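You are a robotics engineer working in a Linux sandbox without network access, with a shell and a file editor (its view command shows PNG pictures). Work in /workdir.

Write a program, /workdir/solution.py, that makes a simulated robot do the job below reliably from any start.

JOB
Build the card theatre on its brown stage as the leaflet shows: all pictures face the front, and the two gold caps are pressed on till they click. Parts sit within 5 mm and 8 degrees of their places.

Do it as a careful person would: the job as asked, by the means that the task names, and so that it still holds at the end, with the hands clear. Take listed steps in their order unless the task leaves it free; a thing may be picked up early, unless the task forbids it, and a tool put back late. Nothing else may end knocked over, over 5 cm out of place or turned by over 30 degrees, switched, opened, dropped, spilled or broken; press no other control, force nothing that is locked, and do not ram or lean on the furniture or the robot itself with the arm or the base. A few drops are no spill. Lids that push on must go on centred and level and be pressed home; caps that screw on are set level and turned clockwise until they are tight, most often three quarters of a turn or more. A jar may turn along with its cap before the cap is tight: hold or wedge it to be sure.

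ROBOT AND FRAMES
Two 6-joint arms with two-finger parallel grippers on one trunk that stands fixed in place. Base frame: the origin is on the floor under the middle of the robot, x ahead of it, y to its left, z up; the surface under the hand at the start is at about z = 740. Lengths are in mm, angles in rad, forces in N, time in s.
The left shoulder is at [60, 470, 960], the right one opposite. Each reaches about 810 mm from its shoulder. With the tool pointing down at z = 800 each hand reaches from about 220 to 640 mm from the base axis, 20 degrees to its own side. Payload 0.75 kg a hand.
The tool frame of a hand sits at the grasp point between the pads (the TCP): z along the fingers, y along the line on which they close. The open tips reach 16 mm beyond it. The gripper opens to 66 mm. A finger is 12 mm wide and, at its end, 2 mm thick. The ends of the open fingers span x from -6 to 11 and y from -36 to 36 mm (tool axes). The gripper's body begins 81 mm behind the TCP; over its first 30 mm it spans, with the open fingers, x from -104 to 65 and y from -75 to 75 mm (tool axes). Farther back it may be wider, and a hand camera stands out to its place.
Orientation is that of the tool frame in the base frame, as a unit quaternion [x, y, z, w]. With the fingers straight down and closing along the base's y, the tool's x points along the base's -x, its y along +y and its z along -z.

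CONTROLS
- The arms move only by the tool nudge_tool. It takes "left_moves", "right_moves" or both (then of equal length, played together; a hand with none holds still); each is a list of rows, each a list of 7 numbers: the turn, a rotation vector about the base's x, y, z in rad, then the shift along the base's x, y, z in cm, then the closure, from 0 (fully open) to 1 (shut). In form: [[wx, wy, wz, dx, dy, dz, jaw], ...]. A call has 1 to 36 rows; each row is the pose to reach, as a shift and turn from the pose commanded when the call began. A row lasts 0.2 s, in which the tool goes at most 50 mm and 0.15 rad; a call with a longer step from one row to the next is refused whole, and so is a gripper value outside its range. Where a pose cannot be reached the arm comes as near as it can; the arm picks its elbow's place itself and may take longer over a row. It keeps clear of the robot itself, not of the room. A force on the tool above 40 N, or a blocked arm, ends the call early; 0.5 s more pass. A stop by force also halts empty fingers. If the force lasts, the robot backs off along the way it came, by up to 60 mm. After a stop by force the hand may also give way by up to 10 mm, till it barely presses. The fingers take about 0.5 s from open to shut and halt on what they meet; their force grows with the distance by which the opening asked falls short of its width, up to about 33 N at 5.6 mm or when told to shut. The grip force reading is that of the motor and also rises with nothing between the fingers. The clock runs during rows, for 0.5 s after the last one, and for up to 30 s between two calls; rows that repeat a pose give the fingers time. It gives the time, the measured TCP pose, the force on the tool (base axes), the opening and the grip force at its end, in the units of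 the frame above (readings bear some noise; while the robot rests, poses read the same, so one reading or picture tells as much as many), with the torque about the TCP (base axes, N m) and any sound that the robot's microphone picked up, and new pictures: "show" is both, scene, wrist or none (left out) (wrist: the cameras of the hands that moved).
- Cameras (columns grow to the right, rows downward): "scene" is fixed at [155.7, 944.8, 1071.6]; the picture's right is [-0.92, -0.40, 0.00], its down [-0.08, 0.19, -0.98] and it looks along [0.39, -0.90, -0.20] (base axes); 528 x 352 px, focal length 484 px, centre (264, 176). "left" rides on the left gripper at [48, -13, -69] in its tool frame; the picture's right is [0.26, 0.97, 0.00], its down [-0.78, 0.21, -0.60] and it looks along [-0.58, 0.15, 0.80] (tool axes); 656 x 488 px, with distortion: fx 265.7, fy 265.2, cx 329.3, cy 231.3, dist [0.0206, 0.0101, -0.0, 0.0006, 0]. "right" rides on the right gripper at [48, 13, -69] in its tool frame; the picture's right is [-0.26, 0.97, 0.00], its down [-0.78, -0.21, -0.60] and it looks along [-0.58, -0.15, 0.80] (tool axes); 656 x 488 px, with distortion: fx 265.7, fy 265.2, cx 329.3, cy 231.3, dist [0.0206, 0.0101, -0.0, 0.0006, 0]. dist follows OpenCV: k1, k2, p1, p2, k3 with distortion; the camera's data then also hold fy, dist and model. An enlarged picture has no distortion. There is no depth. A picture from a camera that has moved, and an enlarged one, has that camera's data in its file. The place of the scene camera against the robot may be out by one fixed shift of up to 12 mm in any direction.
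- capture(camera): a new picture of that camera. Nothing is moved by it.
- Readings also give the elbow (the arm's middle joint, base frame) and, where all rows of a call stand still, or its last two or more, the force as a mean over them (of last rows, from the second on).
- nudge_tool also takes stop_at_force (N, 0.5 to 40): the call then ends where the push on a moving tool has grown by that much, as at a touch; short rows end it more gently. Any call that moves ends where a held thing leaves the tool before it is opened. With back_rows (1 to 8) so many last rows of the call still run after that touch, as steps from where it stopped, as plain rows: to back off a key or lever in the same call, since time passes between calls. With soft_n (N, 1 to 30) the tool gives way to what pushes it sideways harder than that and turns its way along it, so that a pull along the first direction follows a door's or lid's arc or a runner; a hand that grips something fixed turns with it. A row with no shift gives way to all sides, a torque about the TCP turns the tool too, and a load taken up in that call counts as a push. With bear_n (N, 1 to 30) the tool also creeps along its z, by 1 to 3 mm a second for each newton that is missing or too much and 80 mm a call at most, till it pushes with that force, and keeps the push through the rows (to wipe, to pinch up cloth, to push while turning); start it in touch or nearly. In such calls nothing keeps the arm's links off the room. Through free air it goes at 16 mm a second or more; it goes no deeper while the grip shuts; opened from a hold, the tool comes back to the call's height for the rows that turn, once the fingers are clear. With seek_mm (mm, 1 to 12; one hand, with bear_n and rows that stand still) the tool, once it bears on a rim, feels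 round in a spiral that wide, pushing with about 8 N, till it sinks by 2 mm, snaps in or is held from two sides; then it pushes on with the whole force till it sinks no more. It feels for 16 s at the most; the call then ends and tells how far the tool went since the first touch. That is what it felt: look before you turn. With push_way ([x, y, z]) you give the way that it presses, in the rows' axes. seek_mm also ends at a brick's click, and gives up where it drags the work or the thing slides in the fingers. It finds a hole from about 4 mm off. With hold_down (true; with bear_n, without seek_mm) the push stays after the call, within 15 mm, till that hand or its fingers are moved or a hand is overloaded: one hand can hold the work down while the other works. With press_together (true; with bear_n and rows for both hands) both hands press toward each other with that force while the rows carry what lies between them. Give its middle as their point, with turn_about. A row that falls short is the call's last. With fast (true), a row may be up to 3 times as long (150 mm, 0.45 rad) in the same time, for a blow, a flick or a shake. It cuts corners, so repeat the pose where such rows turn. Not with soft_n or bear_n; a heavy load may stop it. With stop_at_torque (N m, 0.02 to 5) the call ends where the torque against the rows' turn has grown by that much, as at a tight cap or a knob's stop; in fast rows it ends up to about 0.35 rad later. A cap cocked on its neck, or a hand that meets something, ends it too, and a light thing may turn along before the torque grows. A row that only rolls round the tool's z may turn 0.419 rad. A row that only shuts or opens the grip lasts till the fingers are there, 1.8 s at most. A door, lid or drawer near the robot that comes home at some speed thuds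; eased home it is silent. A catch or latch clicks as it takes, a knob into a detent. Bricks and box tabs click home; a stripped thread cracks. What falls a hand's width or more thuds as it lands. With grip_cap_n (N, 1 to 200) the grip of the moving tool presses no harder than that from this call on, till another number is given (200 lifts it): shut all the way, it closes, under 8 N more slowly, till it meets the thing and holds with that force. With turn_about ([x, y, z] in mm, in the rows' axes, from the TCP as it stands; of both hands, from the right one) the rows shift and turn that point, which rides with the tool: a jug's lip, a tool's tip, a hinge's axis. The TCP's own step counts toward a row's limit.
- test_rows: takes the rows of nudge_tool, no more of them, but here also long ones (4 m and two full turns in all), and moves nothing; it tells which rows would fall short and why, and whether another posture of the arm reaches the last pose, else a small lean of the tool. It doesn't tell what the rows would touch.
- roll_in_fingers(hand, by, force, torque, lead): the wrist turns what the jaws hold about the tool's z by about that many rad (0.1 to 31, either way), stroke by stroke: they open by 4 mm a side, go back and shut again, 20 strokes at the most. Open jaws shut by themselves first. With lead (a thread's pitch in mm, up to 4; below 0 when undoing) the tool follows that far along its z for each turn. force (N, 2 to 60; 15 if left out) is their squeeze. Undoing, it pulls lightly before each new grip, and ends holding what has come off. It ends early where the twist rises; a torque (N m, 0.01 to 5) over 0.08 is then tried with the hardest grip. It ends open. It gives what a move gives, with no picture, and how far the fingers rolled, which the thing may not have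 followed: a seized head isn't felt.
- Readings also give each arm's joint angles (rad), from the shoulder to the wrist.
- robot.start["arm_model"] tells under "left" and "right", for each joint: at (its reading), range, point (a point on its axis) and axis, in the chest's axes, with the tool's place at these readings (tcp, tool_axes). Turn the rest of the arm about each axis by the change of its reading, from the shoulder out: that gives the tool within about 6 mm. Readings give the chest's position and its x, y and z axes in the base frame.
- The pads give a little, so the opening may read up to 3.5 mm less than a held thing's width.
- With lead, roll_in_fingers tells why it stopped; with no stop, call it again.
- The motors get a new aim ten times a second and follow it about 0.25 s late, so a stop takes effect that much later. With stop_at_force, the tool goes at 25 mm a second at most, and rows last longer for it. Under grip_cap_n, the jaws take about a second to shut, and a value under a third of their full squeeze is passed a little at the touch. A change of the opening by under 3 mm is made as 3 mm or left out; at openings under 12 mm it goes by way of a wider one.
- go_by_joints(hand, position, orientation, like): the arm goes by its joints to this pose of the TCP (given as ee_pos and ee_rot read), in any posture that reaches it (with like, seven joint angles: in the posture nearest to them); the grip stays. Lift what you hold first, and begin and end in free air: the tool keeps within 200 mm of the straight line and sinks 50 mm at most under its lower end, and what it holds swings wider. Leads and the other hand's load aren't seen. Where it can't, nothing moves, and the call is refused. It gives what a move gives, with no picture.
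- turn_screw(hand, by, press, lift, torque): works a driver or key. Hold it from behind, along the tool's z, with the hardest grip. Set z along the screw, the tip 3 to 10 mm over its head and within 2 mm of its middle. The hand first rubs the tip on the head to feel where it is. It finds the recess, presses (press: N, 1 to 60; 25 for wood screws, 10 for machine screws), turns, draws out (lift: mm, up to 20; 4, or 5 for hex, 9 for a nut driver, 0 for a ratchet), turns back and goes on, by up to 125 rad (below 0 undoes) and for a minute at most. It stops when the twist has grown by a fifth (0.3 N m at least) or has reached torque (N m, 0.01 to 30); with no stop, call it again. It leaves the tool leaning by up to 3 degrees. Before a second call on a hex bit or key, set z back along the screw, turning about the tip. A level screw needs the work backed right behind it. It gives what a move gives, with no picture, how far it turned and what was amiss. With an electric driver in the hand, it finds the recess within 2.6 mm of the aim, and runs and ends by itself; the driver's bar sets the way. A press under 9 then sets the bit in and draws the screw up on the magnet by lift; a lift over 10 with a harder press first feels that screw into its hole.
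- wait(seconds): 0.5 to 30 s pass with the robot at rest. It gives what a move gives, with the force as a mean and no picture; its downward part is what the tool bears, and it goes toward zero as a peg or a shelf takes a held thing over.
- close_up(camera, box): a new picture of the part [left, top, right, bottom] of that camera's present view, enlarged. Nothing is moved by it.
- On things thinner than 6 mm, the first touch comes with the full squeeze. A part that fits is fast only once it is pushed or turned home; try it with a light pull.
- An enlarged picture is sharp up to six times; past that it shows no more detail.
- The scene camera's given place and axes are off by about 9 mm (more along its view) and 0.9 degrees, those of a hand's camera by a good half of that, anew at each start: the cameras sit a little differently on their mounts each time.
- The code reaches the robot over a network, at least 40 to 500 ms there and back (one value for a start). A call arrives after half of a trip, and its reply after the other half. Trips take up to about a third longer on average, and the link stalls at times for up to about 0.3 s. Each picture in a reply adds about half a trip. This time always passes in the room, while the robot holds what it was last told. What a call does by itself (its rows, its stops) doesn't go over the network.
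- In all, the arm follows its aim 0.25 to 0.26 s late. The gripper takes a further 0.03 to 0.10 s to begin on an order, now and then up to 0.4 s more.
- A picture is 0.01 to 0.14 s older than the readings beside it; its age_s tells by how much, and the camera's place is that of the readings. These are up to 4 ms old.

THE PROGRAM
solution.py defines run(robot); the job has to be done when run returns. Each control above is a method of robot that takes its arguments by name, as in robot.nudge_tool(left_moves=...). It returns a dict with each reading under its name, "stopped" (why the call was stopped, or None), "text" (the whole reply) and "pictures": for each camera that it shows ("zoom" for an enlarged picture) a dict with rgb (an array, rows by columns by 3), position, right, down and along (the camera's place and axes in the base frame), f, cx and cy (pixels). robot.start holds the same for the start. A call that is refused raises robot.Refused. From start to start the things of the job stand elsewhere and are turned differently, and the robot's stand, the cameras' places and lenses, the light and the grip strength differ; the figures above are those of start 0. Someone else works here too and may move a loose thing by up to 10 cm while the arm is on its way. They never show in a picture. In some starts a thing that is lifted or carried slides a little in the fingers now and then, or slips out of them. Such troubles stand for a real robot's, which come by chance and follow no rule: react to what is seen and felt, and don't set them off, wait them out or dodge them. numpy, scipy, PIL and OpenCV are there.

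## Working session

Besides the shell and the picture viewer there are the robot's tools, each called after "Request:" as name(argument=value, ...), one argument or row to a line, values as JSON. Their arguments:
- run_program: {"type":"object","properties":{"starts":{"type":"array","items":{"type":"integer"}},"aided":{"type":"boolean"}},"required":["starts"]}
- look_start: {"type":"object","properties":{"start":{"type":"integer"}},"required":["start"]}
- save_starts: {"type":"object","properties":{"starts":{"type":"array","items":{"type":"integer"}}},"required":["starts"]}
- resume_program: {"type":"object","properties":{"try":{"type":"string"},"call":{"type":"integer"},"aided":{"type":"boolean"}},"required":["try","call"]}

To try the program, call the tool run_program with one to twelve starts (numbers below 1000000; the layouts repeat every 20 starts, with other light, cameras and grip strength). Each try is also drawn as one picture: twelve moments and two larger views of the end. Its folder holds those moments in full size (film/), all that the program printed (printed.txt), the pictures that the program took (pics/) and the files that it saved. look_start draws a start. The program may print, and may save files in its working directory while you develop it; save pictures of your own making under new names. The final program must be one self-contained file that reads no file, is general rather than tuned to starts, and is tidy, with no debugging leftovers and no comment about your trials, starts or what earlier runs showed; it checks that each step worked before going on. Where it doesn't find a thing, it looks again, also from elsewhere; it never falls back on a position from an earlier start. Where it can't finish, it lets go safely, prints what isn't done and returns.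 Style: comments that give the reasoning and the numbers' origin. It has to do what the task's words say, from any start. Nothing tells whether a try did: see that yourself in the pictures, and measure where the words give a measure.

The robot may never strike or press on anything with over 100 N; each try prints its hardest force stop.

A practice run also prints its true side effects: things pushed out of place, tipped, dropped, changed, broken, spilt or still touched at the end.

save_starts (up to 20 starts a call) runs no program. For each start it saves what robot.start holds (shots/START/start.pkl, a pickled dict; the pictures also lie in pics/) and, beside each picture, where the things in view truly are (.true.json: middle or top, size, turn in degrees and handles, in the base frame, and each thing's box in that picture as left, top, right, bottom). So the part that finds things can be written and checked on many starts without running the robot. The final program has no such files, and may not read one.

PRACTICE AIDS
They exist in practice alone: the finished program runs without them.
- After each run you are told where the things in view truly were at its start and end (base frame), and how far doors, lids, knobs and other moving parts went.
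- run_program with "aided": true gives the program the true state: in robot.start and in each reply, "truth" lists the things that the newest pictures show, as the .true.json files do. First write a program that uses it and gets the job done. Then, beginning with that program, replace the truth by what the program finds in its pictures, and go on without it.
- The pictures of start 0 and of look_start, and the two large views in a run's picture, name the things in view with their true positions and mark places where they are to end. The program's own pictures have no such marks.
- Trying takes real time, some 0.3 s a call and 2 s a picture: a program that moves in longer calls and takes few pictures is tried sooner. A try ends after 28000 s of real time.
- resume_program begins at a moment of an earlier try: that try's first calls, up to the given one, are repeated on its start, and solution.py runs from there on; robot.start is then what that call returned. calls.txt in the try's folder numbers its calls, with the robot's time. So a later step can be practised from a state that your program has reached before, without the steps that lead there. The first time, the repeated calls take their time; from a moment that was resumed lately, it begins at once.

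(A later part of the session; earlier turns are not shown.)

```bash
cd /workdir && cat src/40_arm.py src/45_hand.py src/55_plan.py
```

```text
# ----------------------------------------------------------------------------------------------
# One arm, in the terms of its own readings
# ----------------------------------------------------------------------------------------------

class Setback(Exception):
    """A step didn't work out."""


class Arm:
    """Moves an arm so that its reading, not just its command, gets where it should.

    A joint sags under the arm's weight, and follows its command only once that is ahead by more than its
    friction allows. Both are added to the commands.
    """
    # Fitted to commands and readings in free air: rad per mm of the weight's lever, and rad to either side.
    SAG = np.array([0, 41, 36, 95, 65, 0]) * 1e-6
    PLAY = np.array([5.2, 14.3, 9.2, 3.6, 2.6, 6.0]) * 1e-3
    # The straight arm's wrist is 605.8 mm from the shoulder; a row beyond that would end its call.
    LONGEST = 604.5

    def __init__(self, robot, side):
        self.robot, self.side = robot, side
        self.sign = 1 if side == "left" else -1
        self.signs = np.array([-self.sign, 1, 1, -self.sign, 1, -self.sign])
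        model = robot.start["arm_model"][side]
        self.shoulder = np.round(robot.start["chest position"]) + model["point"][1]
        self.jaw, self.aim, self.other = 0.0, None, None
        self.note(robot.start)

    def call(self, control, **arguments):
        """An arm at rest creeps, so both arms take in every reply."""
        reply = control(**arguments)
        self.note(reply)
        self.other.note(reply)

    def note(self, reply):
        """Take in a reading. The angles come in steps of 1.5 mrad, so they are refined with the tool's pose."""
        self.reply, self.gap = reply, reply[self.side + "_finger_gap"]
        q = np.array(reply[self.side + "_joint angles"])[[0, 1, 3, 4, 5, 6]] * self.signs
        read = pose(reply[self.side + "_ee_pos"], Rotation.from_quat(reply[self.side + "_ee_rot"]).as_matrix())
        T, noise = forward(self.shoulder, q), np.array([0.1] * 3 + [0.001] * 3)
        J = np.array([step_between(T, forward(self.shoulder, q + 1e-5 * e)) / noise / 1e-5 for e in np.eye(6)])
        self.q = q + np.linalg.solve(J @ J.T + np.eye(6) / 0.0006 ** 2, J @ (step_between(T, read) / noise))
        self.pose = forward(self.shoulder, self.q)

    def heard(self):
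        return " ".join(line for line in self.reply["text"].splitlines() if line.startswith("heard"))

    def sag(self, q):
        def height(angles):
            return apply(forward(self.shoulder, angles), -100 * EZ)[2]

        return self.SAG * (np.array([height(q + 1e-4 * e) for e in np.eye(6)]) - height(q)) / 1e-4

    def within_reach(self, T):
        wrist = T[:3, 3] - WRIST_TO_TCP * T[:3, 2] - self.shoulder
        return shifted(T, -unit(wrist) * max(np.linalg.norm(wrist) - self.LONGEST, 0))

    def set_aim(self):
        """Rows count from the commanded pose, which no reading tells; a move by the joints sets it."""
        self.aim = self.within_reach(forward(self.shoulder, self.q + self.sag(self.q)))
        self.call(self.robot.go_by_joints, hand=self.side, position=self.aim[:3, 3].tolist(),
                  orientation=Rotation.from_matrix(self.aim[:3, :3]).as_quat().tolist(),
                  like=list(self.reply[self.side + "_joint angles"]))

    def relax(self):
        """Push down with no more than friction can hold, so that the hand stays put when the fingers open."""
        self.send(line_to(self.aim, shifted(forward(self.shoulder, self.q + self.sag(self.q)), -5 * EZ), 48, 0.145))

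    def send(self, aims, **options):
        """Command these poses, one row each. Returns whether they all ran."""
        for first in range(0, len(aims), 36):
            some = [self.within_reach(T) for T in aims[first:first + 36]]
            steps = [step_between(self.aim, T) for T in some]
            rows = [np.r_[s[3:], s[:3] / 10, self.jaw].tolist() for s in steps]
            self.call(self.robot.nudge_tool, **{self.side + "_moves": rows}, **options)
            self.aim = some[-1]
            if self.reply["stopped"] or "bear_n" in options:
                self.aim = self.pose
                return False
            if "out of reach" in self.reply["text"]:
                self.set_aim()
                return False
        return True

    def follow(self, poses, insist=0.0, **options):
        """Make the reading pass through these poses, one row each.

        insist: the share of the joints' present lag beyond their play that is taken to last.
        """
        aims, q = [self.aim], self.q
        lag = inverse(self.shoulder, self.aim) - q - self.sag(q)
        ahead = np.clip(lag, -self.PLAY, self.PLAY)
        extra = insist * (lag - ahead)
        for T in poses:
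            turn = inverse(self.shoulder, T) - q
            share = np.clip(np.abs(turn) / 0.0007 - 0.3, 0, 1)
            q, ahead = q + turn, ahead + share * (np.sign(turn) * self.PLAY - ahead)
            # A nearly straight arm overshoots unless a row changes the elbow's bend by less than a quarter.
            mm = np.clip(40 * (q[2] - STRAIGHT_ELBOW) ** 2, 6, 48)
            aims += line_to(aims[-1], forward(self.shoulder, q + self.sag(q) + ahead + extra), mm, 0.145)
        return self.send(aims[1:], **options)


def line_to(A, B, mm, rad):
    """Poses from A (left out) straight to B, at most so far apart."""
    step = step_between(A, B)
    n = int(max(np.linalg.norm(step[:3]) / mm, np.linalg.norm(step[3:]) / rad)) + 1
    return [moved(A, step * k / n) for k in range(1, n + 1)]

# ----------------------------------------------------------------------------------------------
# The hands, in the kit's frame
# ----------------------------------------------------------------------------------------------

class Calibration:
    """A Kalman filter, fed by every picture, for what ties the readings to the kit's frame.

    The state: a step of the kit's pose, then for each arm the errors of its six joint readings and a step of
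    its tool. The wrist's readings are out by some degrees, the other joints' by about half a degree.
    """
    ARM = [0.009] * 3 + [0.035] * 3 + [1.0] * 3 + [0.006] * 3
    # What such a model leaves unexplained from one posture to the next.
    REST = np.array([0.5] * 3 + [0.002] * 3)

    def __init__(self):
        self.kit, self.state = pose((500, 0, MAT_HEIGHT)), np.zeros(30)
        self.covariance = np.diag(np.array([30, 30, 6, 0.003, 0.003, 0.08] + 2 * self.ARM) ** 2)

    def kit_pose(self):
        return moved(self.kit, self.state[:6])


class Hand(Arm):
    """An arm with its fingers and camera.

    load: the part that it holds; grip: that part's pose in the tool frame; doubt: by how many rad the part may
    have turned in the fingers since it was last seen.
    """
    # Distances between shoulder and wrist: for moving about, for steering finely, and for need. Beyond that, the
    # friction in the nearly straight arm reads as a force that stops it.
    EASY, STRETCH, UTMOST = 590.0, 595.0, 600.0
    # The shoulder's range ends a little above the level; below, the reach is less by this much for each mm.
    LOW = 0.25

    def __init__(self, robot, side, calibration):
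        super().__init__(robot, side)
        self.calibration, self.own = calibration, slice(6, 18) if side == "left" else slice(18, 30)
        picture = robot.start["pictures"][side]
        u, _, v = np.linalg.svd(np.array([picture["right"], picture["down"], picture["along"]]).T)
        self.mount = inv(self.pose) @ pose(picture["position"], u @ v)
        self.rest, self.rest_at = np.zeros(6), np.zeros(3)
        self.load, self.grip, self.doubt = None, None, 0.0

    def true_pose(self, state):
        own = state[self.own]
        return (inv(moved(self.calibration.kit, state[:6])) @ forward(self.shoulder, self.q + own[:6])
                @ moved(np.eye(4), own[6:]))

    def rest_near(self, T):
        """What the last picture showed beyond the model; it holds only near where it was taken."""
        return self.rest * np.exp(-(np.linalg.norm(T[:3, 3] - self.rest_at) / 80) ** 2)

    @property
    def tool(self):
        T = self.true_pose(self.calibration.state)
        return moved(T, self.rest_near(T))

    def in_base(self, T):
        return self.calibration.kit_pose() @ T @ inv(moved(np.eye(4), self.calibration.state[self.own][6:]))

    def joints_for(self, T):
        return inverse(self.shoulder, self.in_base(moved(T, -self.rest_near(T)))) - self.calibration.state[self.own][:6]

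    def to_wrist(self, T):
        """From the shoulder to the wrist, for one tool pose or many."""
        wrist = inv(moved(np.eye(4), self.calibration.state[self.own][6:])) @ (0, 0, -WRIST_TO_TCP, 1)
        return (T @ wrist)[..., :3] - apply(inv(self.calibration.kit_pose()), self.shoulder)

    def stretch(self, T):
        """The wrist's distance from the shoulder. A low one counts as farther."""
        wrist = self.to_wrist(T)
        return np.linalg.norm(wrist, axis=-1) + self.LOW * np.maximum(20 - wrist[..., 2], 0)

    def drawn_in(self, T, reach=EASY):
        """T brought within reach: by a turn about its lower end, short of a straight wrist, and the rest by a shift."""
        pivot = apply(T @ self.grip, self.load.seat) if self.load else apply(T, PINCH)
        for _ in range(20):
            if self.stretch(T) <= self.EASY or self.joints_for(T)[4] < 0.3:
                break
            axis = -EY if self.load else unit(np.cross(T[:3, 2], unit(self.to_wrist(T)) - self.LOW * EZ))
            T = turn_about(pivot, DEG * axis) @ T
        return shifted(T, -unit(self.to_wrist(T) * [1, 1, 0]) * max(self.stretch(T) - reach, 0))

    def at_ease(self, T):
        """Whether a pose is well inside the joints' ranges and away from the straight wrist."""
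        q = self.joints_for(T)
        return (self.stretch(T) < self.UTMOST + 2 and np.linalg.norm(self.to_wrist(T)[:2]) > 150 and q[1] < 1.19
                and abs(q[3]) < 2.4 and 0.2 < q[4] < 2.12 and abs(q[5]) < 2.9)

    def move(self, poses, **options):
        if not self.follow([forward(self.shoulder, self.joints_for(T)) for T in poses], **options):
            raise Setback(f"the {self.side} arm was stopped")

    def go_straight(self, T, mm=6):
        self.move(line_to(self.tool, T, mm, mm / 150))

    def steer(self, T, near_enough, tries=8):
        """Aim at a nearby pose again and again; friction leaves each try about a millimetre off."""
        for _ in range(tries):
            if near_enough():
                return True
            self.move([T, T], insist=0.5)
        return near_enough()

    def creep(self, poses, there):
        """Go on from pose to pose until there() holds. Unlike steering, this never turns back."""
        for T in poses:
            if there():
                return True
            self.move([T, T])
        return there()

    def settle_at(self, T, mm):
        """Make up for friction at the end of a move. What is left of over 9 mm isn't due to friction."""
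        def off():
            return np.linalg.norm(apply(self.tool, PINCH) - apply(T, PINCH))

        if off() > 9:
            raise Setback(f"something is in the {self.side} hand's way")
        self.steer(T, lambda: off() < mm, 4)

    def open_to(self, gap, **options):
        self.jaw = 1 - gap / OPENING
        self.send([self.aim], **options)

    def rest_a_moment(self):
        self.call(self.robot.wait, seconds=0.5)

    @functools.lru_cache(64)
    def body(self, gap):
        """Balls (x, y, z, radius) that cover the hand, in the tool's frame."""
        fingers = [(*np.mean([finger_corner(s, gap, n, outside, back) for n in near], 0), 0.05 * back)
                   for s in (-1, 1) for back in (0, 4, 8, 14, 21, 30, 40, 50) for outside in (0, 1)
                   for near in ([0], [1], [0, 1])]
        knuckles = [(x, s * (gap / 2 + 13), z, 14) for s in (-1, 1) for x in (-11, 11) for z in (-44, -60)]
        rail = [(x, y, -86, 19) for x in (-6, 6) for y in range(-60, 61, 15)]
        camera = [(50, -13 * self.sign, -78, 17), (30, -13 * self.sign, -82, 10)]
        housing = [(x, y, z, 27) for x, z in ((-85, -112), (-62, -124)) for y in (-5, 5)]
        wrist = [(-6, 0, z, 35) for z in range(-200, -119, 20)]
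        return np.array(fingers + knuckles + rail + camera + housing + wrist)

    def laden_body(self):
        body = np.concatenate([self.body(gap) for gap in {round(self.gap), round(OPENING * (1 - self.jaw))}])
        if not self.load:
            return body
        points = apply(self.grip, self.load.points)
        return np.r_[body, np.c_[points, 1 + self.doubt * np.linalg.norm(points - PINCH, axis=1)]]

    def balls(self, T=None, body=None):
        """The hand and forearm in the kit's frame."""
        T, body = self.tool if T is None else T, self.body(round(self.gap)) if body is None else body
        elbow, wrist, _ = arm_points(self.shoulder, inverse(self.shoulder, self.in_base(T)))
        forearm = apply(inv(self.calibration.kit_pose()), np.linspace(wrist, elbow, 9))
        return np.r_[np.c_[apply(T, body[:, :3]), body[:, 3]], np.c_[forearm, np.full(9, 38)]]


def gap_between(a, b):
    return (cdist(a[:, :3], b[:, :3]) - a[:, 3:] - b[:, 3]).min()


def behind_balls(eye, points, balls):
    way, far = unit(points - eye), np.linalg.norm(points - eye, axis=1)
    centres = balls[:, :3] - eye
    along = way @ centres.T
    near_ray = (centres ** 2).sum(1) - along ** 2 < (balls[:, 3] + np.clip(3 + 2 * balls[:, 3], 0, 6)) ** 2
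    return (near_ray & (along > 0) & (along < far[:, None] + 3)).any(1)

# ----------------------------------------------------------------------------------------------
# Choosing hands and grips
# ----------------------------------------------------------------------------------------------

LEANS = np.arange(0, 41) * DEG
LEANING = np.array([pose(rotation=rot_y(-lean)) for lean in LEANS])
SKEWING = {sign: np.array([turn_about(PINCH, -sign * lean * EX) for lean in LEANS]) for sign in (-1, 1)}
PADS = np.array([finger_corner(1, 0, near, 0, back) for near in (0, 1) for back in range(0, 50, 2)]) * [1, 0, 1]


class Hold:
    """One way for a hand to hold a part. grip: the tool's pose in the part's frame.

    Fingers that pinch a card flat have their wrist in the card's plane, and the rear rows can lie beyond its
    reach. Then the fingers take the card a little askew, and bring it to its slot leaning toward the robot.
    The costs only rank the holds; 1 stands for a drawback like a lean of 10 degrees.
    """

    def __init__(self, scene, hand, part, grip, cost=0.0):
        self.scene, self.hand, self.part, self.grip = scene, hand, part, grip
        self.pinch, self.cost = apply(grip, PINCH), cost + 0.4 * (1 + grip[2, 2]) + 0.7 * scene.whim()
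        # Fingers that are askew twist the card, and that would jam a short one in its slot.
        most_askew = min(part.most_lean, int(np.interp(self.pinch[2], (60, 120), (4, 25))) * DEG)
        self.askew, self.taking = self.least_lean(part.pose @ grip @ SKEWING[hand.sign], 15, most_askew, most_askew)
        self.lean, self.placing = self.least_lean(part.above_goal(0) @ pose(part.seat) @ LEANING @ pose(-part.seat) @ grip,
                                                  8, min(part.free_lean, part.most_lean), part.most_lean)

    @property
    def opening(self):
        """Fingers that are askew need more room, over the 25 mm by which they may overlap the card."""
        return self.part.opening + round(25 * self.askew)

    @property
    def wedged(self):
        """Whether the card leans too much to go all the way into its slot."""
        return self.part.slotted and self.lean > self.part.UPRIGHT

    def least_lean(self, tools, rise, wanted, most):
        """The first of LEANS whose tool pose is in reach. To keep within the lean wanted, the arm stretches more."""
        stretch = self.hand.stretch(np.array([pose(z * EZ) for z in (-8, rise, -4, rise / 2)])[:, None] @ tools)
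        within = (stretch.max(0) <= Hand.STRETCH) | (stretch[2:].max(0) <= Hand.UTMOST) & (LEANS > wanted - 0.99 * DEG)
        first = (within | (LEANS > most - 0.99 * DEG)).argmax()
        return LEANS[first], tools[first]

    def tool_for(self, height):
        """Where the tool must be for the part, as it really lies in the fingers, to be that high above its place."""
        return self.part.above_goal(height, self.lean) @ inv(self.hand.grip)

    def strain(self, T):
        stretch = self.hand.stretch(T)
        if stretch > Hand.UTMOST:
            return np.inf
        return 0.5 * (max(stretch - 560, 0) / 35) ** 2 + 0.4 * max(stretch - Hand.STRETCH, 0)

    def crowding(self, T):
        """A cost for having little room at a pose."""
        body = self.hand.body(self.part.opening)
        bulk = body[body[:, 3] > 5]
        room = min(self.scene.clearance(self.hand.balls(T, body), self.part),
                   (self.part.distance(apply(self.grip, bulk[:, :3])) - bulk[:, 3]).min())
        return (max(12 - room, 0) / 9) ** 2 if room > 1.5 and self.hand.at_ease(T) else np.inf

    def cost_to_take(self, roughly=False):
        if self.hand.load or self.hand.other.load:
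            return 0 if self.hand.load else np.inf
        # The twist grows with the length over which the fingers overlap the card.
        cost = (self.askew / (10 * DEG)) ** 2 * (0.5 + self.overlap() / 15) + self.strain(self.taking)
        return cost if roughly else cost + self.crowding(self.taking)

    def cost_to_place(self, roughly=False):
        part = self.part
        cost = (self.lean / (10 * DEG)) ** 2 + 0.5 * (self.lean > part.UPRIGHT) + self.strain(self.placing)
        cost += 4 * max(self.lean - part.free_lean, 0) / DEG
        return cost if roughly else cost + self.crowding(part.above_goal(-part.sinks(self.lean), self.lean) @ self.grip)

    def cost_of_both(self, roughly=False):
        return self.cost_to_take(roughly) + self.cost_to_place(roughly)

    def overlap(self):
        """How far above the fingers' ends the card reaches between them."""
        pads = apply(self.grip, PADS)
        return np.ptp(np.r_[pads[self.part.distance(pads) == 0, 2], self.pinch[2]])

    def covering(self):
        body = self.hand.body(self.part.opening + 6)
        return np.c_[apply(self.grip, body[:, :3]), body[:, 3]]


def by_cost(holds, cost, most=np.inf):
    """Yields (cost, hold), the cheapest first. cost(hold, True) is quick to work out and never too high."""
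    queue = [(hold.cost + cost(hold, True), True, i) for i, hold in enumerate(holds)]
    heapq.heapify(queue)
    while queue and queue[0][0] < most:
        least, rough, i = heapq.heappop(queue)
        if rough:
            heapq.heappush(queue, (holds[i].cost + cost(holds[i], False), False, i))
        else:
            yield least, holds[i]


def plan(scene, part):
    """The holds that bring a part to its place: one, or two if it is better passed to the other hand."""
    part.free_lean = scene.free_lean(part)
    holds = [[Hold(scene, hand, part, *grip) for grip in ([[inv(hand.grip)]] if hand.load else part.grips(hand.sign))]
             for hand in scene.hands]
    # However poor the hold that a hand has got already, it is better than none.
    held = next(((30, some[0]) for some in holds if some[0].hand.load), (np.inf, None))
    best, hold = next(by_cost(holds[0] + holds[1], Hold.cost_of_both), held)
    way, passing = [hold], 3.0
    for givers, takers in (holds, holds[::-1]) if isinstance(part, Card) else ():
        # The two hands come from either side, which keeps their motors apart.
        givers, takers = ([h for h in some if h.grip[2, 2] > -0.95] for some in (givers, takers))
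        givers = [(a, giver, giver.covering()) for a, giver in by_cost(givers, Hold.cost_to_take, best - passing)]
        for b, taker in by_cost(takers, Hold.cost_to_place) if givers else ():
            if passing + givers[0][0] + b >= best:
                break
            covered = taker.covering()
            for a, giver, balls in givers:
                if passing + a + b >= best:
                    break
                room = gap_between(balls, covered) if np.linalg.norm(giver.pinch - taker.pinch) > 8 else 0
                cost = passing + a + b + (max(12 - room, 0) / 6) ** 2
                if room > 5 and cost < best:
                    best, way = cost, [giver, taker]
    if best == np.inf:
        raise Setback(f"no hand can bring the {part.name} to its place")
    return way
```

```bash
cd /workdir && cat src/50_scene.py
```

```text
# ----------------------------------------------------------------------------------------------
# The scene: where everything is, what is in the way, and how to look at it
# ----------------------------------------------------------------------------------------------

class Scene:
    # Space to keep out of, as blocks: the leaflet behind the board and whatever stands beside it.
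    AROUND = [(215, 600, -260, 260, 290), (-400, 600, 440, 900, 75), (-400, 600, -900, -440, 75)]
    # The deck that carries the arms, in the base frame.
    DECK = (-400, 190, -700, 700, 835)
    # A card leans by up to 3 degrees in its slot.
    SLOT_LEANS = np.linspace(-2.5, 2.5, 5) * DEG

    def __init__(self, robot):
        self.robot, self.parts, self.rng = robot, leaflet(), np.random.default_rng(0)
        self.calibration = Calibration()
        self.hands = [Hand(robot, side, self.calibration) for side in ("left", "right")]
        self.hands[0].other, self.hands[1].other = self.hands[::-1]
        self.stage, self.surveyed, self.retrying = np.eye(4), False, False

    def whim(self):
        """0 at first, then a random number up to 1, so that a new attempt doesn't repeat the one that failed."""
        return self.rng.random() * self.retrying

    def whereabouts(self, but=None):
        """The parts that have been found, with their present poses."""
        held = {hand.load: hand.tool @ hand.grip for hand in self.hands if hand.load}
        return [(part, held.get(part, part.pose)) for part in self.parts if part.pose is not None and part is not but]

    # ---- room to move

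    def clearance(self, balls, but=None):
        def to_blocks(points, blocks):
            b = np.array(blocks, float)[:, None]
            beyond = np.maximum(np.maximum(b[..., 0:4:2] - points[:, :2], points[:, :2] - b[..., 1:4:2]), 0)
            return np.sqrt((beyond ** 2).sum(2) + np.maximum(points[:, 2] - b[..., 4], 0) ** 2).min(0)

        unseen = [] if self.surveyed else [(*rack[:4], WALL_HEIGHT + 5) for rack in RACKS]
        points = balls[:, :3]
        room = np.minimum(to_blocks(points, BLOCKS + self.AROUND + unseen), points[:, 2])
        room = np.minimum(room, to_blocks(apply(self.calibration.kit_pose(), points), [self.DECK]))
        least = (room - balls[:, 3]).min()
        for part, T in self.whereabouts(but):
            least = min(least, (part.distance(apply(inv(T), points)) - balls[:, 3]).min())
        return least

    def room(self, hand, T, other):
        """The least distance from a hand and its load, at the pose T, to anything else."""
        balls = hand.balls(T, hand.laden_body())
        return min(self.clearance(balls, hand.load), gap_between(balls, other) - 15) if hand.at_ease(T) else -99

    def clear_above(self, hand, T, room):
        """The lowest pose above T that has this much room."""
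        other = hand.other.balls()
        for up in range(0, 240, 4):
            above = hand.drawn_in(shifted(T, up * EZ))
            if self.room(hand, above, other) >= room:
                return above
        raise Setback(f"the {hand.side} hand has no room")

    def free_lean(self, part):
        """How far a card can lean over its slot before it lies on those in front of it, when they have given way."""
        least = np.pi / 2
        for card in self.parts:
            if part.slotted and card.slotted and card.built and card.goal[0, 3] < part.goal[0, 3] - 10:
                points = apply(inv(part.above_goal(0)) @ card.goal @ pose(rotation=rot_y(self.SLOT_LEANS[0])), card.points)
                x, _, z = points[part.outside(points) < 0].T
                least = np.arctan2(-x - card.thickness - 1.5, z).min(initial=least)
        return least

    def travel(self, hand, goal):
        """Go to a pose. Where there is no way, first the other hand and then this one stands aside."""
        for first in (None, hand.other, hand):
            if first:
                self.stand_aside(first)
            rows = self.route(hand, goal)
            if rows:
                return hand.move(rows)
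        raise Setback(f"the {hand.side} hand has no free way")

    def stand_aside(self, hand):
        aside = pose((350, 380 * hand.sign, 1080), rot_z(-hand.sign * 45 * DEG) @ FINGERS_DOWN)
        hand.move(self.route(hand, inv(self.calibration.kit_pose()) @ aside))

    def make_way(self, hand, T):
        """Get the other hand away from a pose and from the space above it."""
        if any(gap_between(hand.balls(shifted(T, shift), hand.laden_body()), hand.other.balls()) < 40
               for shift in ((0, 0, 0), (-35, 0, 50), (-15, 0, 110))):
            self.stand_aside(hand.other)

    def route(self, hand, goal, margin=16):
        """Poses along the shortest of some detours, upward and toward the robot, that has room all along."""
        start, room = hand.tool, functools.partial(self.room, hand, other=hand.other.balls())
        ends, best = [(start[:3, 3], room(start)), (goal[:3, 3], room(goal))], (-0.5, [], [])
        top = max(start[2, 3], goal[2, 3])
        detours = [(up, back) for up in (0, 20, 45, 75, 110, 150) for back in (0, 40, 100, 180)]
        for detour in [None] + sorted(detours, key=lambda d: d[0] + 0.6 * d[1]):
            corners = [start, goal]
            if detour:
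                corners[1:1] = [shifted(T, (top + detour[0] - T[2, 3]) * EZ) for T in corners]
                middle = moved(corners[1], step_between(corners[1], corners[2]) / 2)
                corners.insert(2, shifted(middle, -detour[1] * EX))
            path = [hand.drawn_in(T) for A, B in zip(corners, corners[1:]) for T in line_to(A, B, 9, 0.04)]
            rooms, spare = [], 0
            for T in path:
                rooms.append(room(T))
                # Near the ends there can be no more room than the ends have.
                need = min([margin] + [r - 1.5 + 0.15 * np.linalg.norm(T[:3, 3] - p) for p, r in ends])
                spare = min(spare, (rooms[-1] - need) / (abs(need) + 4))
                if spare <= best[0]:
                    break
            if spare > best[0]:
                best = spare, path, rooms
            if spare == 0:
                break
        _, path, rooms = best
        # The arm cuts corners by about one row's length, so rows are short where room is scarce.
        rows, i = [], -1
        while i < len(path) - 1:
            i = min(i + int(np.clip(min(rooms[max(i - 1, 0):i + 6]) / 11, 1, 3)), len(path) - 1)
            rows.append(path[i])
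        return rows

    # ---- looking

    def hidden(self, hand, eye, points, but=None, other=None):
        """Which points this hand's camera can't see from the eye."""
        hidden = behind_blocks(eye, points) | behind_balls(eye, points, hand.other.balls() if other is None else other)
        for part, T in self.whereabouts(but):
            hidden |= part.hides(apply(inv(T), eye), apply(inv(T), points))
        return hidden

    def picture(self, hand, points=None):
        """A new picture, enlarged to these points if given."""
        if points is None:
            view = hand.view = View(self.robot.capture(camera=hand.side)["pictures"][hand.side])
        else:
            at, size = hand.view.project(apply(inv(hand.tool @ hand.mount), points)), hand.view.size
            half = size * np.clip(((np.ptp(at, axis=0) + 40) / size).max(), 0.25, 0.8) / 2
            middle = np.clip((at.min(0) + at.max(0)) / 2, half, size - half)
            box = np.r_[middle - half, middle + half].astype(int).tolist()
            view = View(self.robot.close_up(camera=hand.side, box=box)["pictures"]["zoom"])
        view.mask_fingers(hand.mount, hand.gap)
        view.place, view.hand = hand.tool @ hand.mount, hand
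        return view

    def look(self, hand, points=None):
        hand.rest_a_moment()
        view = self.picture(hand, points)
        self.locate(hand, view)
        return view

    def locate(self, hand, view, start=None):
        """Find the camera's pose from the kit's edges, and learn from it. Returns whether that worked."""
        c = self.calibration
        guess = inv(hand.true_pose(c.state) @ hand.mount)
        H = np.array([step_between(guess, inv(hand.true_pose(c.state + 1e-5 * e) @ hand.mount)) / 1e-5
                      for e in np.eye(len(c.state))]).T
        rest = H[:, hand.own][:, 6:] * c.REST
        expected = H @ c.covariance @ H.T + rest @ rest.T
        firmness = np.linalg.inv(expected)
        start = inv(view.place) if start is None else start
        edges = copy.copy(KIT_EDGES)
        edges.point = np.where(ON_STAGE[:, None], apply(self.stage, edges.point), edges.point)
        edges = edges.pick(view.shows(view.project(apply(start, edges.point)), -60))
        sights = [(view, np.eye(4), edges.pick(~self.hidden(hand, inv(start)[:3, 3], edges.point)))]
        fit = Fit(sights, guess, firmness, (6, 3, 1.5), start)
        for _ in range(12):
            if fit.share > 0.7 or fit.expected < 60:
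                break
            start = moved(guess, np.linalg.cholesky(expected) @ self.rng.standard_normal(6))
            other = Fit(sights, guess, firmness, (12, 6, 3, 1.5), start)
            fit = other if other.found * other.share > 1.25 * fit.found * fit.share else fit
        step = step_between(guess, fit.pose)
        if fit.share < 0.55 or fit.found < 60 or step @ firmness @ step > 100:
            return False
        gain = c.covariance @ H.T @ firmness
        c.state = c.state + gain @ step
        c.covariance = c.covariance - gain @ (expected - np.linalg.inv(fit.firmness)) @ gain.T
        view.place, model = inv(fit.pose), hand.true_pose(c.state)
        hand.rest, hand.rest_at = step_between(model, view.place @ inv(hand.mount)), model[:3, 3]
        return True

    def track_stage(self, view):
        """Between its cleats the stage can shift by a millimetre and turn by 3 degrees, more than a slot forgives."""
        seen = ~self.hidden(view.hand, view.place[:3, 3], KIT_EDGES.point)
        board = Fit([(view, view.place, KIT_EDGES.pick(seen & ~ON_STAGE))], np.eye(4),
                    firmness_about(np.eye(4), view.place, (1, 1, 1), (0.3, 0.3, 0.3)), (6, 3, 1.5))
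        sights = [(view, inv(board.pose) @ view.place, KIT_EDGES.pick(seen & ON_STAGE))]
        firmness = firmness_about(self.stage, self.stage, (0.3, 0.3, 0.001), (0.001, 0.001, 0.2))
        stage = Fit(sights, self.stage, firmness, (3, 1.5))
        for turn in np.arange(-4, 4.1, 0.8) * DEG if stage.share < 0.75 else ():
            other = Fit(sights, turn_about(np.mean(CLEATS[2][:2]) * EX, turn * EZ), firmness / 9, (6, 3, 1.5))
            stage = other if other.share > stage.share + 0.1 else stage
        if board.found > 120 and board.share > 0.5 and stage.found > 100 and stage.share > 0.5:
            self.stage = stage.pose
            for part in self.parts:
                part.goal = self.stage @ part.on_stage

    def sights(self, part, T, views):
        """The part's edges that each view can show, if it is at about this pose."""
        sights = []
        for view in views:
            eye = view.place[:3, 3]
            edges = part.edges(apply(inv(T), eye))
            sights.append((view, view.place, edges.pick(~self.hidden(view.hand, eye, apply(T, edges.point), part))))
        return sights

    @staticmethod
    def facing(hand, target, azimuth, elevation, distance):
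        """The tool pose whose camera has a target in the free part of its picture, just beside the fingers' ends."""
        sight = rot_z(azimuth) @ rot_y(elevation) @ EX
        R = rot_z(azimuth) @ rot_y(elevation + 17 * DEG - 90 * DEG) @ FINGERS_DOWN
        return pose(target - distance * sight - R @ hand.mount[:3, 3], R)

    def free_for(self, hand, T, others):
        """Whether a hand can look from a pose. A wrist that bends upward would have to flip on the way there."""
        balls, q = hand.balls(T, hand.body(OPENING)), hand.joints_for(T)
        return (hand.at_ease(T) and abs(q[3]) < 1.3 + 0.4 * (q[4] > 0.7) and q[4] > 0.3
                and hand.stretch(T) < hand.STRETCH - 10 and self.clearance(balls) > 18
                and all(gap_between(balls, other) > 40 for other in others))

    def viewpoint(self, hand, part, T, others):
        """From where this hand sees most of a part at the pose T, while the other one is at others[0]."""
        front = np.arctan2(T[1, 0], T[0, 0]) if isinstance(part, Card) else 0
        best = (0, None)
        for azimuth in -hand.sign * np.arange(0, 76, 12.5) * DEG:
            for elevation in np.array([22, 32, 42, 50, 58]) * DEG:
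                for distance in (170, 210, 260, 320, 390):
                    tool = self.facing(hand, apply(T, part.middle), azimuth, elevation, distance)
                    if distance < 2.3 * part.radius or not self.free_for(hand, tool, others):
                        continue
                    eye = apply(tool, hand.mount[:3, 3])
                    seen = 1 - self.hidden(hand, eye, apply(T, part.points), part, others[0]).mean()
                    # From about 35 degrees aside, a card's shift and its lean both show.
                    slant = np.cos(1.6 * (abs(azimuth - front) - 33 * DEG)) * np.cos(elevation - 30 * DEG)
                    if isinstance(part, Card):
                        seen *= np.clip(-2.5 * unit(apply(inv(T), eye) - part.middle)[0], 0, 1) ** 2
                    worth = seen * slant / (distance + 150) * (1 + self.whim())
                    best = max(best, (worth, tool), key=lambda b: b[0])
                    break
        if best[1] is None:
            raise Setback(f"there is no view of the {part.name}")
        return best[1]

    # ---- finding things

    def find_kit(self):
        """Look over the table from high up with both hands, and calibrate their cameras on the way."""
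        for hand in self.hands:
            hand.set_aim()
        for ahead, turn in ((15, 30), (28, 15), (5, 45), (20, 0)):
            for hand in sorted(self.hands, key=lambda h: h.sign * h.pose[1, 3]):
                T = pose((310, 190 * hand.sign, 1070), rot_z(-hand.sign * turn * DEG) @ rot_y(-ahead * DEG) @ FINGERS_DOWN)
                hand.follow(line_to(hand.pose, T, 35, 0.12))
            if all([self.first_look(hand) for hand in self.hands]):
                return
        raise Setback("the theatre's board isn't to be seen")

    def first_look(self, hand):
        hand.rest_a_moment()
        picture = self.robot.capture(camera=hand.side)["pictures"][hand.side]
        mount, share = find_mount(picture, hand.gap, hand.mount)
        if share < 0.75:
            return False
        hand.mount, c = mount, self.calibration
        view = hand.view = View(picture)
        view.mask_fingers(mount, hand.gap)
        view.place = hand.tool @ mount
        first, to_camera = not c.state.any(), inv(hand.pose @ mount)
        rough = [inv(view.place)]
        if first:
            places = np.array([to_camera @ pose((x, y, MAT_HEIGHT), rot_z(a * DEG)) for x in range(330, 720, 15)
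                               for y in range(-270, 271, 15) for a in (-20, -10, 0, 10, 20)])
            score = likeness(view, colour_features(cv2.GaussianBlur(view.rgb, (0, 0), 4)), places)
            rough = places[np.argsort(-score)[:12:4]]
        for kit in rough:
            kit = match_colours(view, kit, np.array([20, 20, 8, 0.06, 0.06, 0.06]), self.rng)
            if first:
                seen = inv(to_camera) @ kit
                c.kit = pose((*seen[:2, 3], MAT_HEIGHT), rot_z(np.arctan2(seen[1, 0], seen[0, 0])))
            if self.locate(hand, view, kit):
                return True
        return False

    def find_cards(self):
        """Look at each rack's front and rear rows, from more sides while cards are missing."""
        for ahead, azimuth, elevation in ((-75, 15, 50), (45, 20, 42), (-75, -15, 55), (45, -15, 50), (-60, 35, 45),
                                          (-60, 0, 62), (40, 0, 55)):
            for hand, rack in zip(self.hands, RACKS):
                target = np.array([ahead, np.mean(rack[2:4]), 40])
                stands = [self.facing(hand, target, hand.sign * azimuth * DEG, elevation * DEG, far) for far in (280, 230)]
                stands = [T for T in stands if self.free_for(hand, T, [hand.other.balls()])]
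                missing = [p for p in self.parts if isinstance(p, Card) and p.pose is None]
                if missing and stands:
                    self.travel(hand, stands[0])
                    view = self.look(hand)
                    # Of two equal cards, a rack's own goes to the place on its side.
                    for card in sorted(missing, key=lambda p: -hand.sign * p.goal[1, 3]):
                        self.search_rack(card, rack, view)
        self.surveyed = True

    def search_rack(self, card, rack, view):
        floor = RACK_TOP - SLOT_DEPTH
        taken = [(T[0, 3], T[1, 3], part.foot) for part, T in self.whereabouts()]
        spots = [(x, y, floor) for x in RACK_ROWS for y in np.arange(rack[2] + card.foot, rack[3] - card.foot, 1.5)
                 if not any(abs(x - a) < 20 and abs(y - b) < card.foot + foot for a, b, foot in taken)]
        if spots:
            places = np.array([pose(spot, rot_y(lean)) for spot in spots for lean in self.SLOT_LEANS])
            score = evidence(view, card.front.pick(card.front.point[:, 2] > SLOT_DEPTH + 2), places, 1.6)
            fit = self.best_fit(card, places, score, [view], self.in_slot)
            if score.max() > 0.06 and fit.share > 0.45 and fit.found > 20:
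                fit = self.fit_standing(card, fit.pose, [self.picture(view.hand, apply(fit.pose, card.points))])
                if fit.share > 0.65 and fit.found > 60:
                    card.pose = fit.pose

    @staticmethod
    def in_slot(T, mm=0.3):
        return firmness_about(T, T @ pose(6 * EZ), (mm, 2, mm), (0.3, 1.5, 0.3))

    def best_fit(self, part, poses, score, views, firmness, expected=()):
        """Fit from the few likeliest of many poses; waves and flags repeat, so the likeliest may be wrong."""
        starts, score = [], score.copy()
        corners = np.array([(0, part.radius, 0, 1), (0, -part.radius, 2 * part.middle[2], 1)]).T
        while len(starts) < 4 and score.max() > -1:
            starts.append(poses[score.argmax()])
            score[np.linalg.norm((poses - starts[-1]) @ corners, axis=1).max(1) < 6] = -1
        return max((Fit(self.sights(part, T, views), T, firmness(T), (4, 2, 1.5)) for T in [*expected, *starts]),
                   key=Fit.worth)

    def fit_near(self, part, T, poses, views, firmness, blur=1.4):
        """Fit a part that is at T or at one of many poses round it."""
        _, _, edges = self.sights(part, T, views[:1])[0]
        poses = np.array(poses)
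        score = evidence(views[0], edges, poses, blur) if len(edges.point) else np.zeros(len(poses))
        return self.best_fit(part, poses, score, views, firmness, [T])

    def fit_standing(self, card, T, views):
        """Fit a card in its slot; failing that, allow for a camera whose place is out by some mm."""
        leans = self.SLOT_LEANS + np.arctan2(T[2, 0], T[2, 2])
        poses = [T @ turn_about(6 * EZ, lean * EY) for lean in leans]
        fit = self.fit_near(card, T, poses, views, self.in_slot)
        if fit.share > 0.75 or card.built:
            return fit
        poses = [shifted(P, shift) for P in poses for shift in np.mgrid[-4:5:2, -6:7:2, -4:5:2].reshape(3, -1).T]
        return max(fit, self.fit_near(card, T, poses, views, lambda P: self.in_slot(P, 1.5)), key=Fit.worth)

    def fit_built(self, part, views):
        """Fit a part at or not quite down in its place; failing that, one that has also tipped over there."""
        T, fits = part.above_goal(-part.entry), []
        sways = np.arange(-9, 10, 1.5) - part.sway if isinstance(part, RoofCard) else [0]
        mm = (2.5, 1, 2) if isinstance(part, Bunting) else (0.4, 2, 2)
        tipped = min(part.entry / part.ends[0, 1] / 2, 15 * DEG) * np.linspace(-1, 1, 21 if part.slotted else 9)
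        for leans, rolls in ((np.arange(-4.5, 5, 1.5), [0]), (np.arange(-21 if part.slotted else -9, 10, 1.5), tipped)):
            turns = np.array([turn_about(part.seat, (roll, lean * DEG, 0)) for lean in leans for roll in rolls])
            poses = np.array([shifted(T, (x, 0, z)) for x in sways for z in np.arange(0, part.entry + 1, 2)])
            fits.append(self.fit_near(part, T, (poses[:, None] @ turns).reshape(-1, 4, 4), views,
                                      lambda T: firmness_about(T, T @ pose(part.seat), mm, (1.5, 1.5, 0.4))))
            if fits[-1].share > 0.7:
                break
        return max(fits, key=Fit.worth)

    def fit_held(self, hand, views):
        """Fit the part in a hand. It lies in the plane between the fingers, but may have slid and turned there."""
        part, pinch = hand.load, hand.tool @ pose(PINCH)
        T = hand.tool @ part.between_fingers(hand.grip)
        lever = np.linalg.norm(apply(T, part.points) - pinch[:3, 3], axis=1).max()
        fits = []
        for mm, degrees, pitch in ((6, 12, 2), (21, 36, 3.5)):
            shifts, turns = np.arange(-mm, mm + 1, pitch), np.linspace(-1, 1, 2 * int(degrees * DEG * lever / pitch) + 3)
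            poses = (pinch @ np.array([pose((x, 0, z)) for x in shifts for z in shifts])[:, None]
                     @ np.array([pose(rotation=rot_y(a * degrees * DEG)) for a in turns]) @ inv(pinch) @ T)
            fits.append(self.fit_near(part, T, poses.reshape(-1, 4, 4), views,
                                      lambda T: firmness_about(T, pinch, (3, 0.35, 3), (0.5, 3, 0.5)), 0.7 * pitch))
            if fits[-1].share > 0.75:
                break
        return max(fits, key=Fit.worth)

    def find_cap(self, cap):
        """Look over the board's front, from more places while no loose cap shows, and pick the nearest one."""
        cap.pose = None
        hands = sorted(self.hands, key=lambda hand: hand.stretch(cap.goal))
        for target in ((-110, 0.7 * cap.goal[1, 3], 0), (-110, 110, 0), (-110, -110, 0), (20, 0, 0)):
            for hand in hands:
                stands = [self.facing(hand, np.array(target), -hand.sign * azimuth * DEG, 60 * DEG, far)
                          for azimuth in (15, 40) for far in (240, 300)]
                stands = [T for T in stands if self.free_for(hand, T, [hand.other.balls()])]
                if stands:
                    self.travel(hand, stands[0])
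                    found = self.search_caps(self.look(hand))
                    if found:
                        cap.pose = min(found, key=lambda T: np.linalg.norm(T[:3, 3] - cap.goal[:3, 3]))
                        return

    def search_caps(self, view):
        """Poses of the loose caps that a view shows: gold spots that have a cap's outline."""
        x, y = np.meshgrid(np.arange(-260, 200, 2.0), np.arange(-260, 260, 2.0))
        ground = np.where(np.abs(x) < BOARD_DEPTH / 2, 0, -BOARD_THICKNESS)
        for x0, x1, y0, y1, top in BLOCKS:
            ground = np.where((x > x0) & (x < x1) & (y > y0) & (y < y1), top, ground)
        points = np.stack([x, y, ground + Cap.middle[2]], -1)
        at = view.pixels(points)
        r, g, b = np.moveaxis(view.sample(at), -1, 0)
        gold = np.clip((g - b) / (g + 20) - 0.3, 0, 0.3) * (r > g) * view.shows(at)
        score = ndimage.gaussian_filter(gold, 2.2) - ndimage.gaussian_filter(gold, 7)
        peaks = np.argwhere((score == ndimage.maximum_filter(score, 9)) & (score > 0.04))
        found = []
        for i, j in sorted(peaks, key=lambda p: -score[tuple(p)])[:10]:
            if not any(part.hides(apply(inv(T), view.place[:3, 3]), apply(inv(T), points[i, j][None]))[0]
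                       for part, T in self.whereabouts() if isinstance(part, Card) or part.built):
                fit = self.fit_cap(pose(points[i, j] - Cap.middle), [view])
                if fit.share > 0.65 and fit.found > 10:
                    found.append(fit.pose)
        return found

    def fit_cap(self, T, views, mm=(4, 4, 0.2)):
        firmness = firmness_about(T, T, mm, (0.2, 0.2, 0.01))
        sights = [(view, view.place, self.parts[0].edges(apply(inv(T), view.place[:3, 3]))) for view in views]
        return Fit(sights, T, firmness, (6, 3, 2))
```

```bash
cd /workdir && cat dev/seg.sh dev/sum.sh; cat dev/dbg.py dev/trace.py dev/e20.py dev/e21.py | head -230; ls
```

```text
#!/bin/bash
# dev/seg.sh RUN_START 'part' [grep -E pattern] [cols]
awk -v p="== $2" 'index($0,"==")==1{on=index($0,p)==1} on' /workdir/runs/$1/log.txt | grep -E "${3:-.}" | sed -E 's/  */ /g; s/\[ /[/g' | cut -c1-${4:-140}
#!/bin/bash
# dev/sum.sh RUNNO : compact summary of the logs
for d in /workdir/runs/$1_start*; do echo "--- $(basename $d)"; grep -E "SETBACK|!!|Error|DONE" $d/log.txt | grep -v "heard: snap'\]" | cut -c1-${2:-150} | head -${3:-14}; done

# ---- dev hooks
import pickle, time, os, traceback, sys
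np.set_printoptions(precision=1,suppress=True,linewidth=200)
_LAST=[]; _N=[0]; _T0=time.time(); _CALLS=[0]; _F=[None]; _NOW=[0]; _TRUTH=[None]
def log(*a):
    if _F[0] is None: _F[0]=open('log.txt','a')
    print(*a,file=_F[0],flush=True)
def hook(cls,name):
    def deco(f):
        orig=getattr(cls,name)
        setattr(cls,name,lambda self,*a,**k: f(orig,self,*a,**k))
    return deco
@hook(Fit,'__init__')
def _(o,self,*a,**k): o(self,*a,**k); _LAST.append(self); del _LAST[:-20]
def S6(s): return s*[1,1,1,1/DEG,1/DEG,1/DEG]
def overlay(fit,name):
    ims=[]
    for s,cam in fit.searches:
        view=s.view; sc=2
        im=cv2.resize(view.rgb[:,:,::-1].astype(np.uint8),None,fx=sc,fy=sc,interpolation=cv2.INTER_CUBIC)
        at=view.project(apply(inv(cam)@fit.pose,s.edges.point))
        for p,h in zip(at,s.hit): cv2.circle(im,tuple((((np.clip(p,-99,2000)+.5)*sc-.5)*16).astype(int)),24,(255,255,0) if h else (255,0,255),-1,cv2.LINE_AA,4)
        ims.append(cv2.resize(im,(984,732),interpolation=cv2.INTER_AREA))
    if ims:
        os.makedirs('ov',exist_ok=True); _N[0]+=1; cv2.imwrite(f'ov/{_N[0]:03d}_{name.replace(" ","_")}.jpg',np.hstack(ims)); return f'#{_N[0]}'
@hook(Scene,'locate')
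def _(o,self,hand,view,start=None):
    before=hand.tool; del _LAST[:]; ok=o(self,hand,view,start)
    if not _LAST: log('      loc',hand.side[0],'none'); return ok
    f=max(_LAST,key=lambda f:f.found*f.share)
    log('      loc',hand.side[0],'OK' if ok else 'FAIL',f'f{view.f[0]:.0f} n{len(_LAST)} {f.found} {f.share:.2f}',S6(step_between(before,hand.tool)),'' if ok and f.share>.7 or f.expected<60 else overlay(f,'loc'))
    return ok
_EV=[0]
@hook(Scene,'best_fit')
def _(o,self,part,poses,score,views,firm,*a):
    f=o(self,part,poses,score,views,firm,*a); f.ev=score.max(); _LAST.append(f); return f
@hook(Scene,'search_rack')
def _(o,self,card,rack,view):
    del _LAST[:]; o(self,card,rack,view)
    if _LAST and (card.pose is not None or _LAST[-1].share>.55): f=_LAST[-1]; log('      rack',card.name,'FOUND' if card.pose is not None else 'no',f'{f.ev:.2f} {f.found} {f.share:.2f}',f.pose[:3,3],rotvec(f.pose[:3,:3])/DEG)
def rd(h): r=h.reply; return f"c{_CALLS[0]} t{r['t']:.0f} gap {h.gap} F {r[h.side+'_wrist_force']}"
def fs(f): return f"ev{getattr(f,'ev',0):.2f} {f.found} {f.share:.2f}"
@hook(Scene,'fit_held')
def _(o,self,hand,views):
    T=hand.tool@hand.grip; f=o(self,hand,views); pinch=hand.tool@pose(PINCH); part=hand.load
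    rel=inv(pinch)@f.pose@inv(T)@pinch
    log('   held',overlay(f,part.name),fs(f),'chg',S6(step_between(np.eye(4),rel)),'off',part.off_mouth(f.pose).ravel(),'rot',S6(step_between(part.goal,f.pose))[3:],rd(hand)); return f
@hook(Scene,'fit_standing')
def _(o,self,card,T,views):
    f=o(self,card,T,views); log('   stand',card.name,overlay(f,'stand'),fs(f),S6(step_between(T,f.pose))); return f
@hook(Scene,'fit_cap')
def _(o,self,T,views,*a):
    f=o(self,T,views,*a)
    if f.share>.5 or a: log('   cap',overlay(f,'cap'),fs(f),T[:3,3],S6(step_between(T,f.pose))[:3])
    return f
@hook(Scene,'fit_built')
def _(o,self,part,views):
    f=o(self,part,views); log('  BUILT',part.name,overlay(f,'end'),fs(f),S6(step_between(part.goal,f.pose)),f'c{_CALLS[0]}'); return f
@hook(Hand,'steer')
def _(o,self,T,near,tries=8):
    c=_CALLS[0]; ok=o(self,T,near,tries)
    log('     steer',self.side[0],ok,_CALLS[0]-c,self.load.off_mouth(self.tool@self.grip).ravel() if self.load else '',S6(step_between(T,self.tool)),f's{self.stretch(self.tool):.0f}',rd(self)); return ok
@hook(Hand,'open_to')
def _(o,self,gap,*a,**k):
    T=self.tool; r=o(self,gap,*a,**k); log('     jaw',self.side[0],gap,S6(step_between(T,self.tool)),rd(self)); return r
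@hook(Scene,'track_stage')
def _(o,self,view):
    o(self,view); log('      stage',[(f.found,round(f.share,2)) for f in _LAST[-2:]],np.round(S6(step_between(np.eye(4),_LAST[-1].pose))[[0,1,5]],2).tolist())
def desc(h): return f"{h.hand.side[0]} t{np.degrees(np.arccos(-h.grip[2,2])):.0f} ({h.pinch[1]:.0f},{h.pinch[2]:.0f}) a{h.askew/DEG:.0f} L{h.lean/DEG:.0f}"
_plan0=plan
def plan(sc,part,*a,**k):
    hs=_plan0(sc,part,*a,**k); log('==',part.name,' > '.join(map(desc,hs)),f'c{_CALLS[0]} t{_NOW[0]:.0f} real{time.time()-_T0:.0f}'); return hs
@hook(Setback,'__init__')
def _(o,self,*a): o(self,*a); log('SETBACK',*a,f'c{_CALLS[0]}',' < '.join(f.name for f in traceback.extract_stack()[::-1] if f.name not in ('_','<lambda>'))[:90])
class Spy:
    def __init__(self,robot): self._r=robot; self.start=robot.start; self.Refused=robot.Refused
    def __getattr__(self,name):
        def f(**k):
            r=getattr(self._r,name)(**k); _CALLS[0]+=1; _NOW[0]=r.get('t',_NOW[0])
            if r.get('truth'): _TRUTH[0]=r['truth']
            if name not in ('capture','close_up'):
                extra=[l for l in r['text'].split('\n') if l and not l.startswith(('t:','left_','right_','chest','left joints','right joints','stops so far','stopped in row'))]
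                if extra or r['stopped']: log('    !!',f'c{_CALLS[0]}',r['t'],r['stopped'],extra)
            return r
        return f
def checkpoint(job,name):
    r=job.robot; job.robot=None
    for h in job.hands: h.robot=None
    def ser(x):
        return {k:v for k,v in x.__dict__.items() if k not in ('robot','other','calibration','load','view','hands','parts','reply')}
    pickle.dump(dict(call=_CALLS[0],cal=job.calibration.__dict__,hands=[ser(h) for h in job.hands],loads=[h.load and h.load.name for h in job.hands],
        views=[{k:v for k,v in h.view.__dict__.items() if k not in ('hand','rgb','blind')} for h in job.hands],job={k:v for k,v in ser(job).items() if isinstance(v,(bool,int,float,np.ndarray))},
        parts=[(p.pose,p.built,p.sway) for p in job.parts]),open(f'ck_{_CALLS[0]:04d}_{name.replace(" ","_")}.pkl','wb'))
    job.robot=r
    for h in job.hands: h.robot=r
def restore(robot,path):
    d=pickle.load(open(path,'rb')); now=robot.start
    class R0: start=pickle.load(open('/workdir/shots/0/start.pkl','rb'))
    job=Job(R0); job.robot=robot; job.__dict__.update(d['job']); job.calibration.__dict__.update(d['cal']); _CALLS[0]=d['call']
    for p,x in zip(job.parts,d['parts']): p.pose,p.built,p.sway=x
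    for p in job.parts: p.goal=job.stage@p.on_stage
    for h,x,v,l in zip(job.hands,d['hands'],d['views'],d['loads']):
        h.__dict__.update(x); h.robot=robot; h.view=View.__new__(View); h.view.__dict__.update(v); h.load=next((p for p in job.parts if p.name==l),None)
    if now is not None: job.hands[0].rest_a_moment()
    return job
def snap(job,hand,part,tag):
    v=job.picture(hand.other,np.r_[apply(part.goal,part.points),apply(part.above_goal(5,.4),part.points)])
    os.makedirs('ov',exist_ok=True); _N[0]+=1
    cv2.imwrite(f'ov/{_N[0]:03d}_{tag}.jpg',cv2.resize(v.rgb[::-1,::-1,::-1].astype(np.uint8),(984,732))); log('   snap',_N[0],tag)
def go(job,parts,roof=True):
    try:
        for part in parts:
            if part.built: continue
            checkpoint(job,part.name)
            job.persist(job.build,part)
        if roof:
            checkpoint(job,'roof')
            job.persist(job.straighten_roof)
        for h in job.hands: job.stand_aside(h)
        log('DONE')
    except Exception: log(traceback.format_exc()[-700:])
_J=[None,None]
def truth_line(job,hold):
    r=job.robot._r.capture(camera=hold.hand.other.side); out=''
    T=job.calibration.kit_pose()@hold.part.goal
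    for t in r.get('truth') or []:
        n=t.get('name','')
        if 'stage' in n or (hold.part.name.replace('left ','').replace('right ','') in n and abs(t['centre'][1]-T[1,3])<40): out+=f" | {n[:5]} {t['centre']} y{t['yaw']} t{t['tilt']}"
    return out.replace('.0','')
@hook(Job,'slide_in')
def _(o,self,hold):
    _J[:]=self,hold
    try: o(self,hold)
    finally: _J[0]=None
TRUTH=[False]
@hook(Arm,'send')
def _(o,self,*a,**k):
    r=o(self,*a,**k)
    if _J[0]:
        job,hold=_J
        who=[f.name for f in traceback.extract_stack()[::-1] if f.name not in ('_','<lambda>','follow','move','send')][0]
        if who!='steer': log('       >',who[:6],hold.part.off_mouth(self.tool@self.grip).mean(0) if self.load else apply(self.tool,PINCH)-hold.part.above_goal(0)[:3,3],f'g{self.gap}',np.round(self.reply[self.side+'_wrist_force']).astype(int),truth_line(job,hold) if TRUTH[0] and not self.load and hold.wedged and who!='creep' else '')
    return r
_run0=run
@hook(Job,'persist')
def _(o,self,step,*a):
    if a and isinstance(a[0],Part): checkpoint(self,a[0].name)
    elif step.__name__=='straighten_roof': checkpoint(self,'roof')
    o(self,step,*a)
    if step.__name__=='straighten_roof': log('DONE')
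def run(robot):
    try: _run0(Spy(robot))
    except Exception: log(traceback.format_exc()[-700:])
import glob
@hook(Arm,'send')
def _(o,self,aims,**k):
    r=o(self,aims,**k)
    s=[np.linalg.norm(T[:3,3]-WRIST_TO_TCP*T[:3,2]-self.shoulder) for T in aims+[self.pose]]
    if max(s)>599: log(f'      far: aims {max(s[:-1],default=0):.1f} now {s[-1]:.1f} rows {len(aims)}')
    return r
def run(robot):
    spec=eval(open('/workdir/dev/resume.txt').read()); t=robot.start['t']
    for run_,name,n in spec:
        f=sorted(glob.glob(f'/workdir/runs/{run_}/ck_*{name}*'))[-1]; c=int(os.path.basename(f)[3:7])
        tt=[float(l.split()[1]) for l in open(f'/workdir/runs/{run_}/calls.txt') if l.split()[0]==str(c)][0]
        if abs(tt-t)<3: break
    job=restore(Spy(robot),f); todo=[p for p in job.parts if not p.built]
    go(job,todo[:n],n>len(todo))
dev
pics
runs
shots
solution.py
src
start0
```

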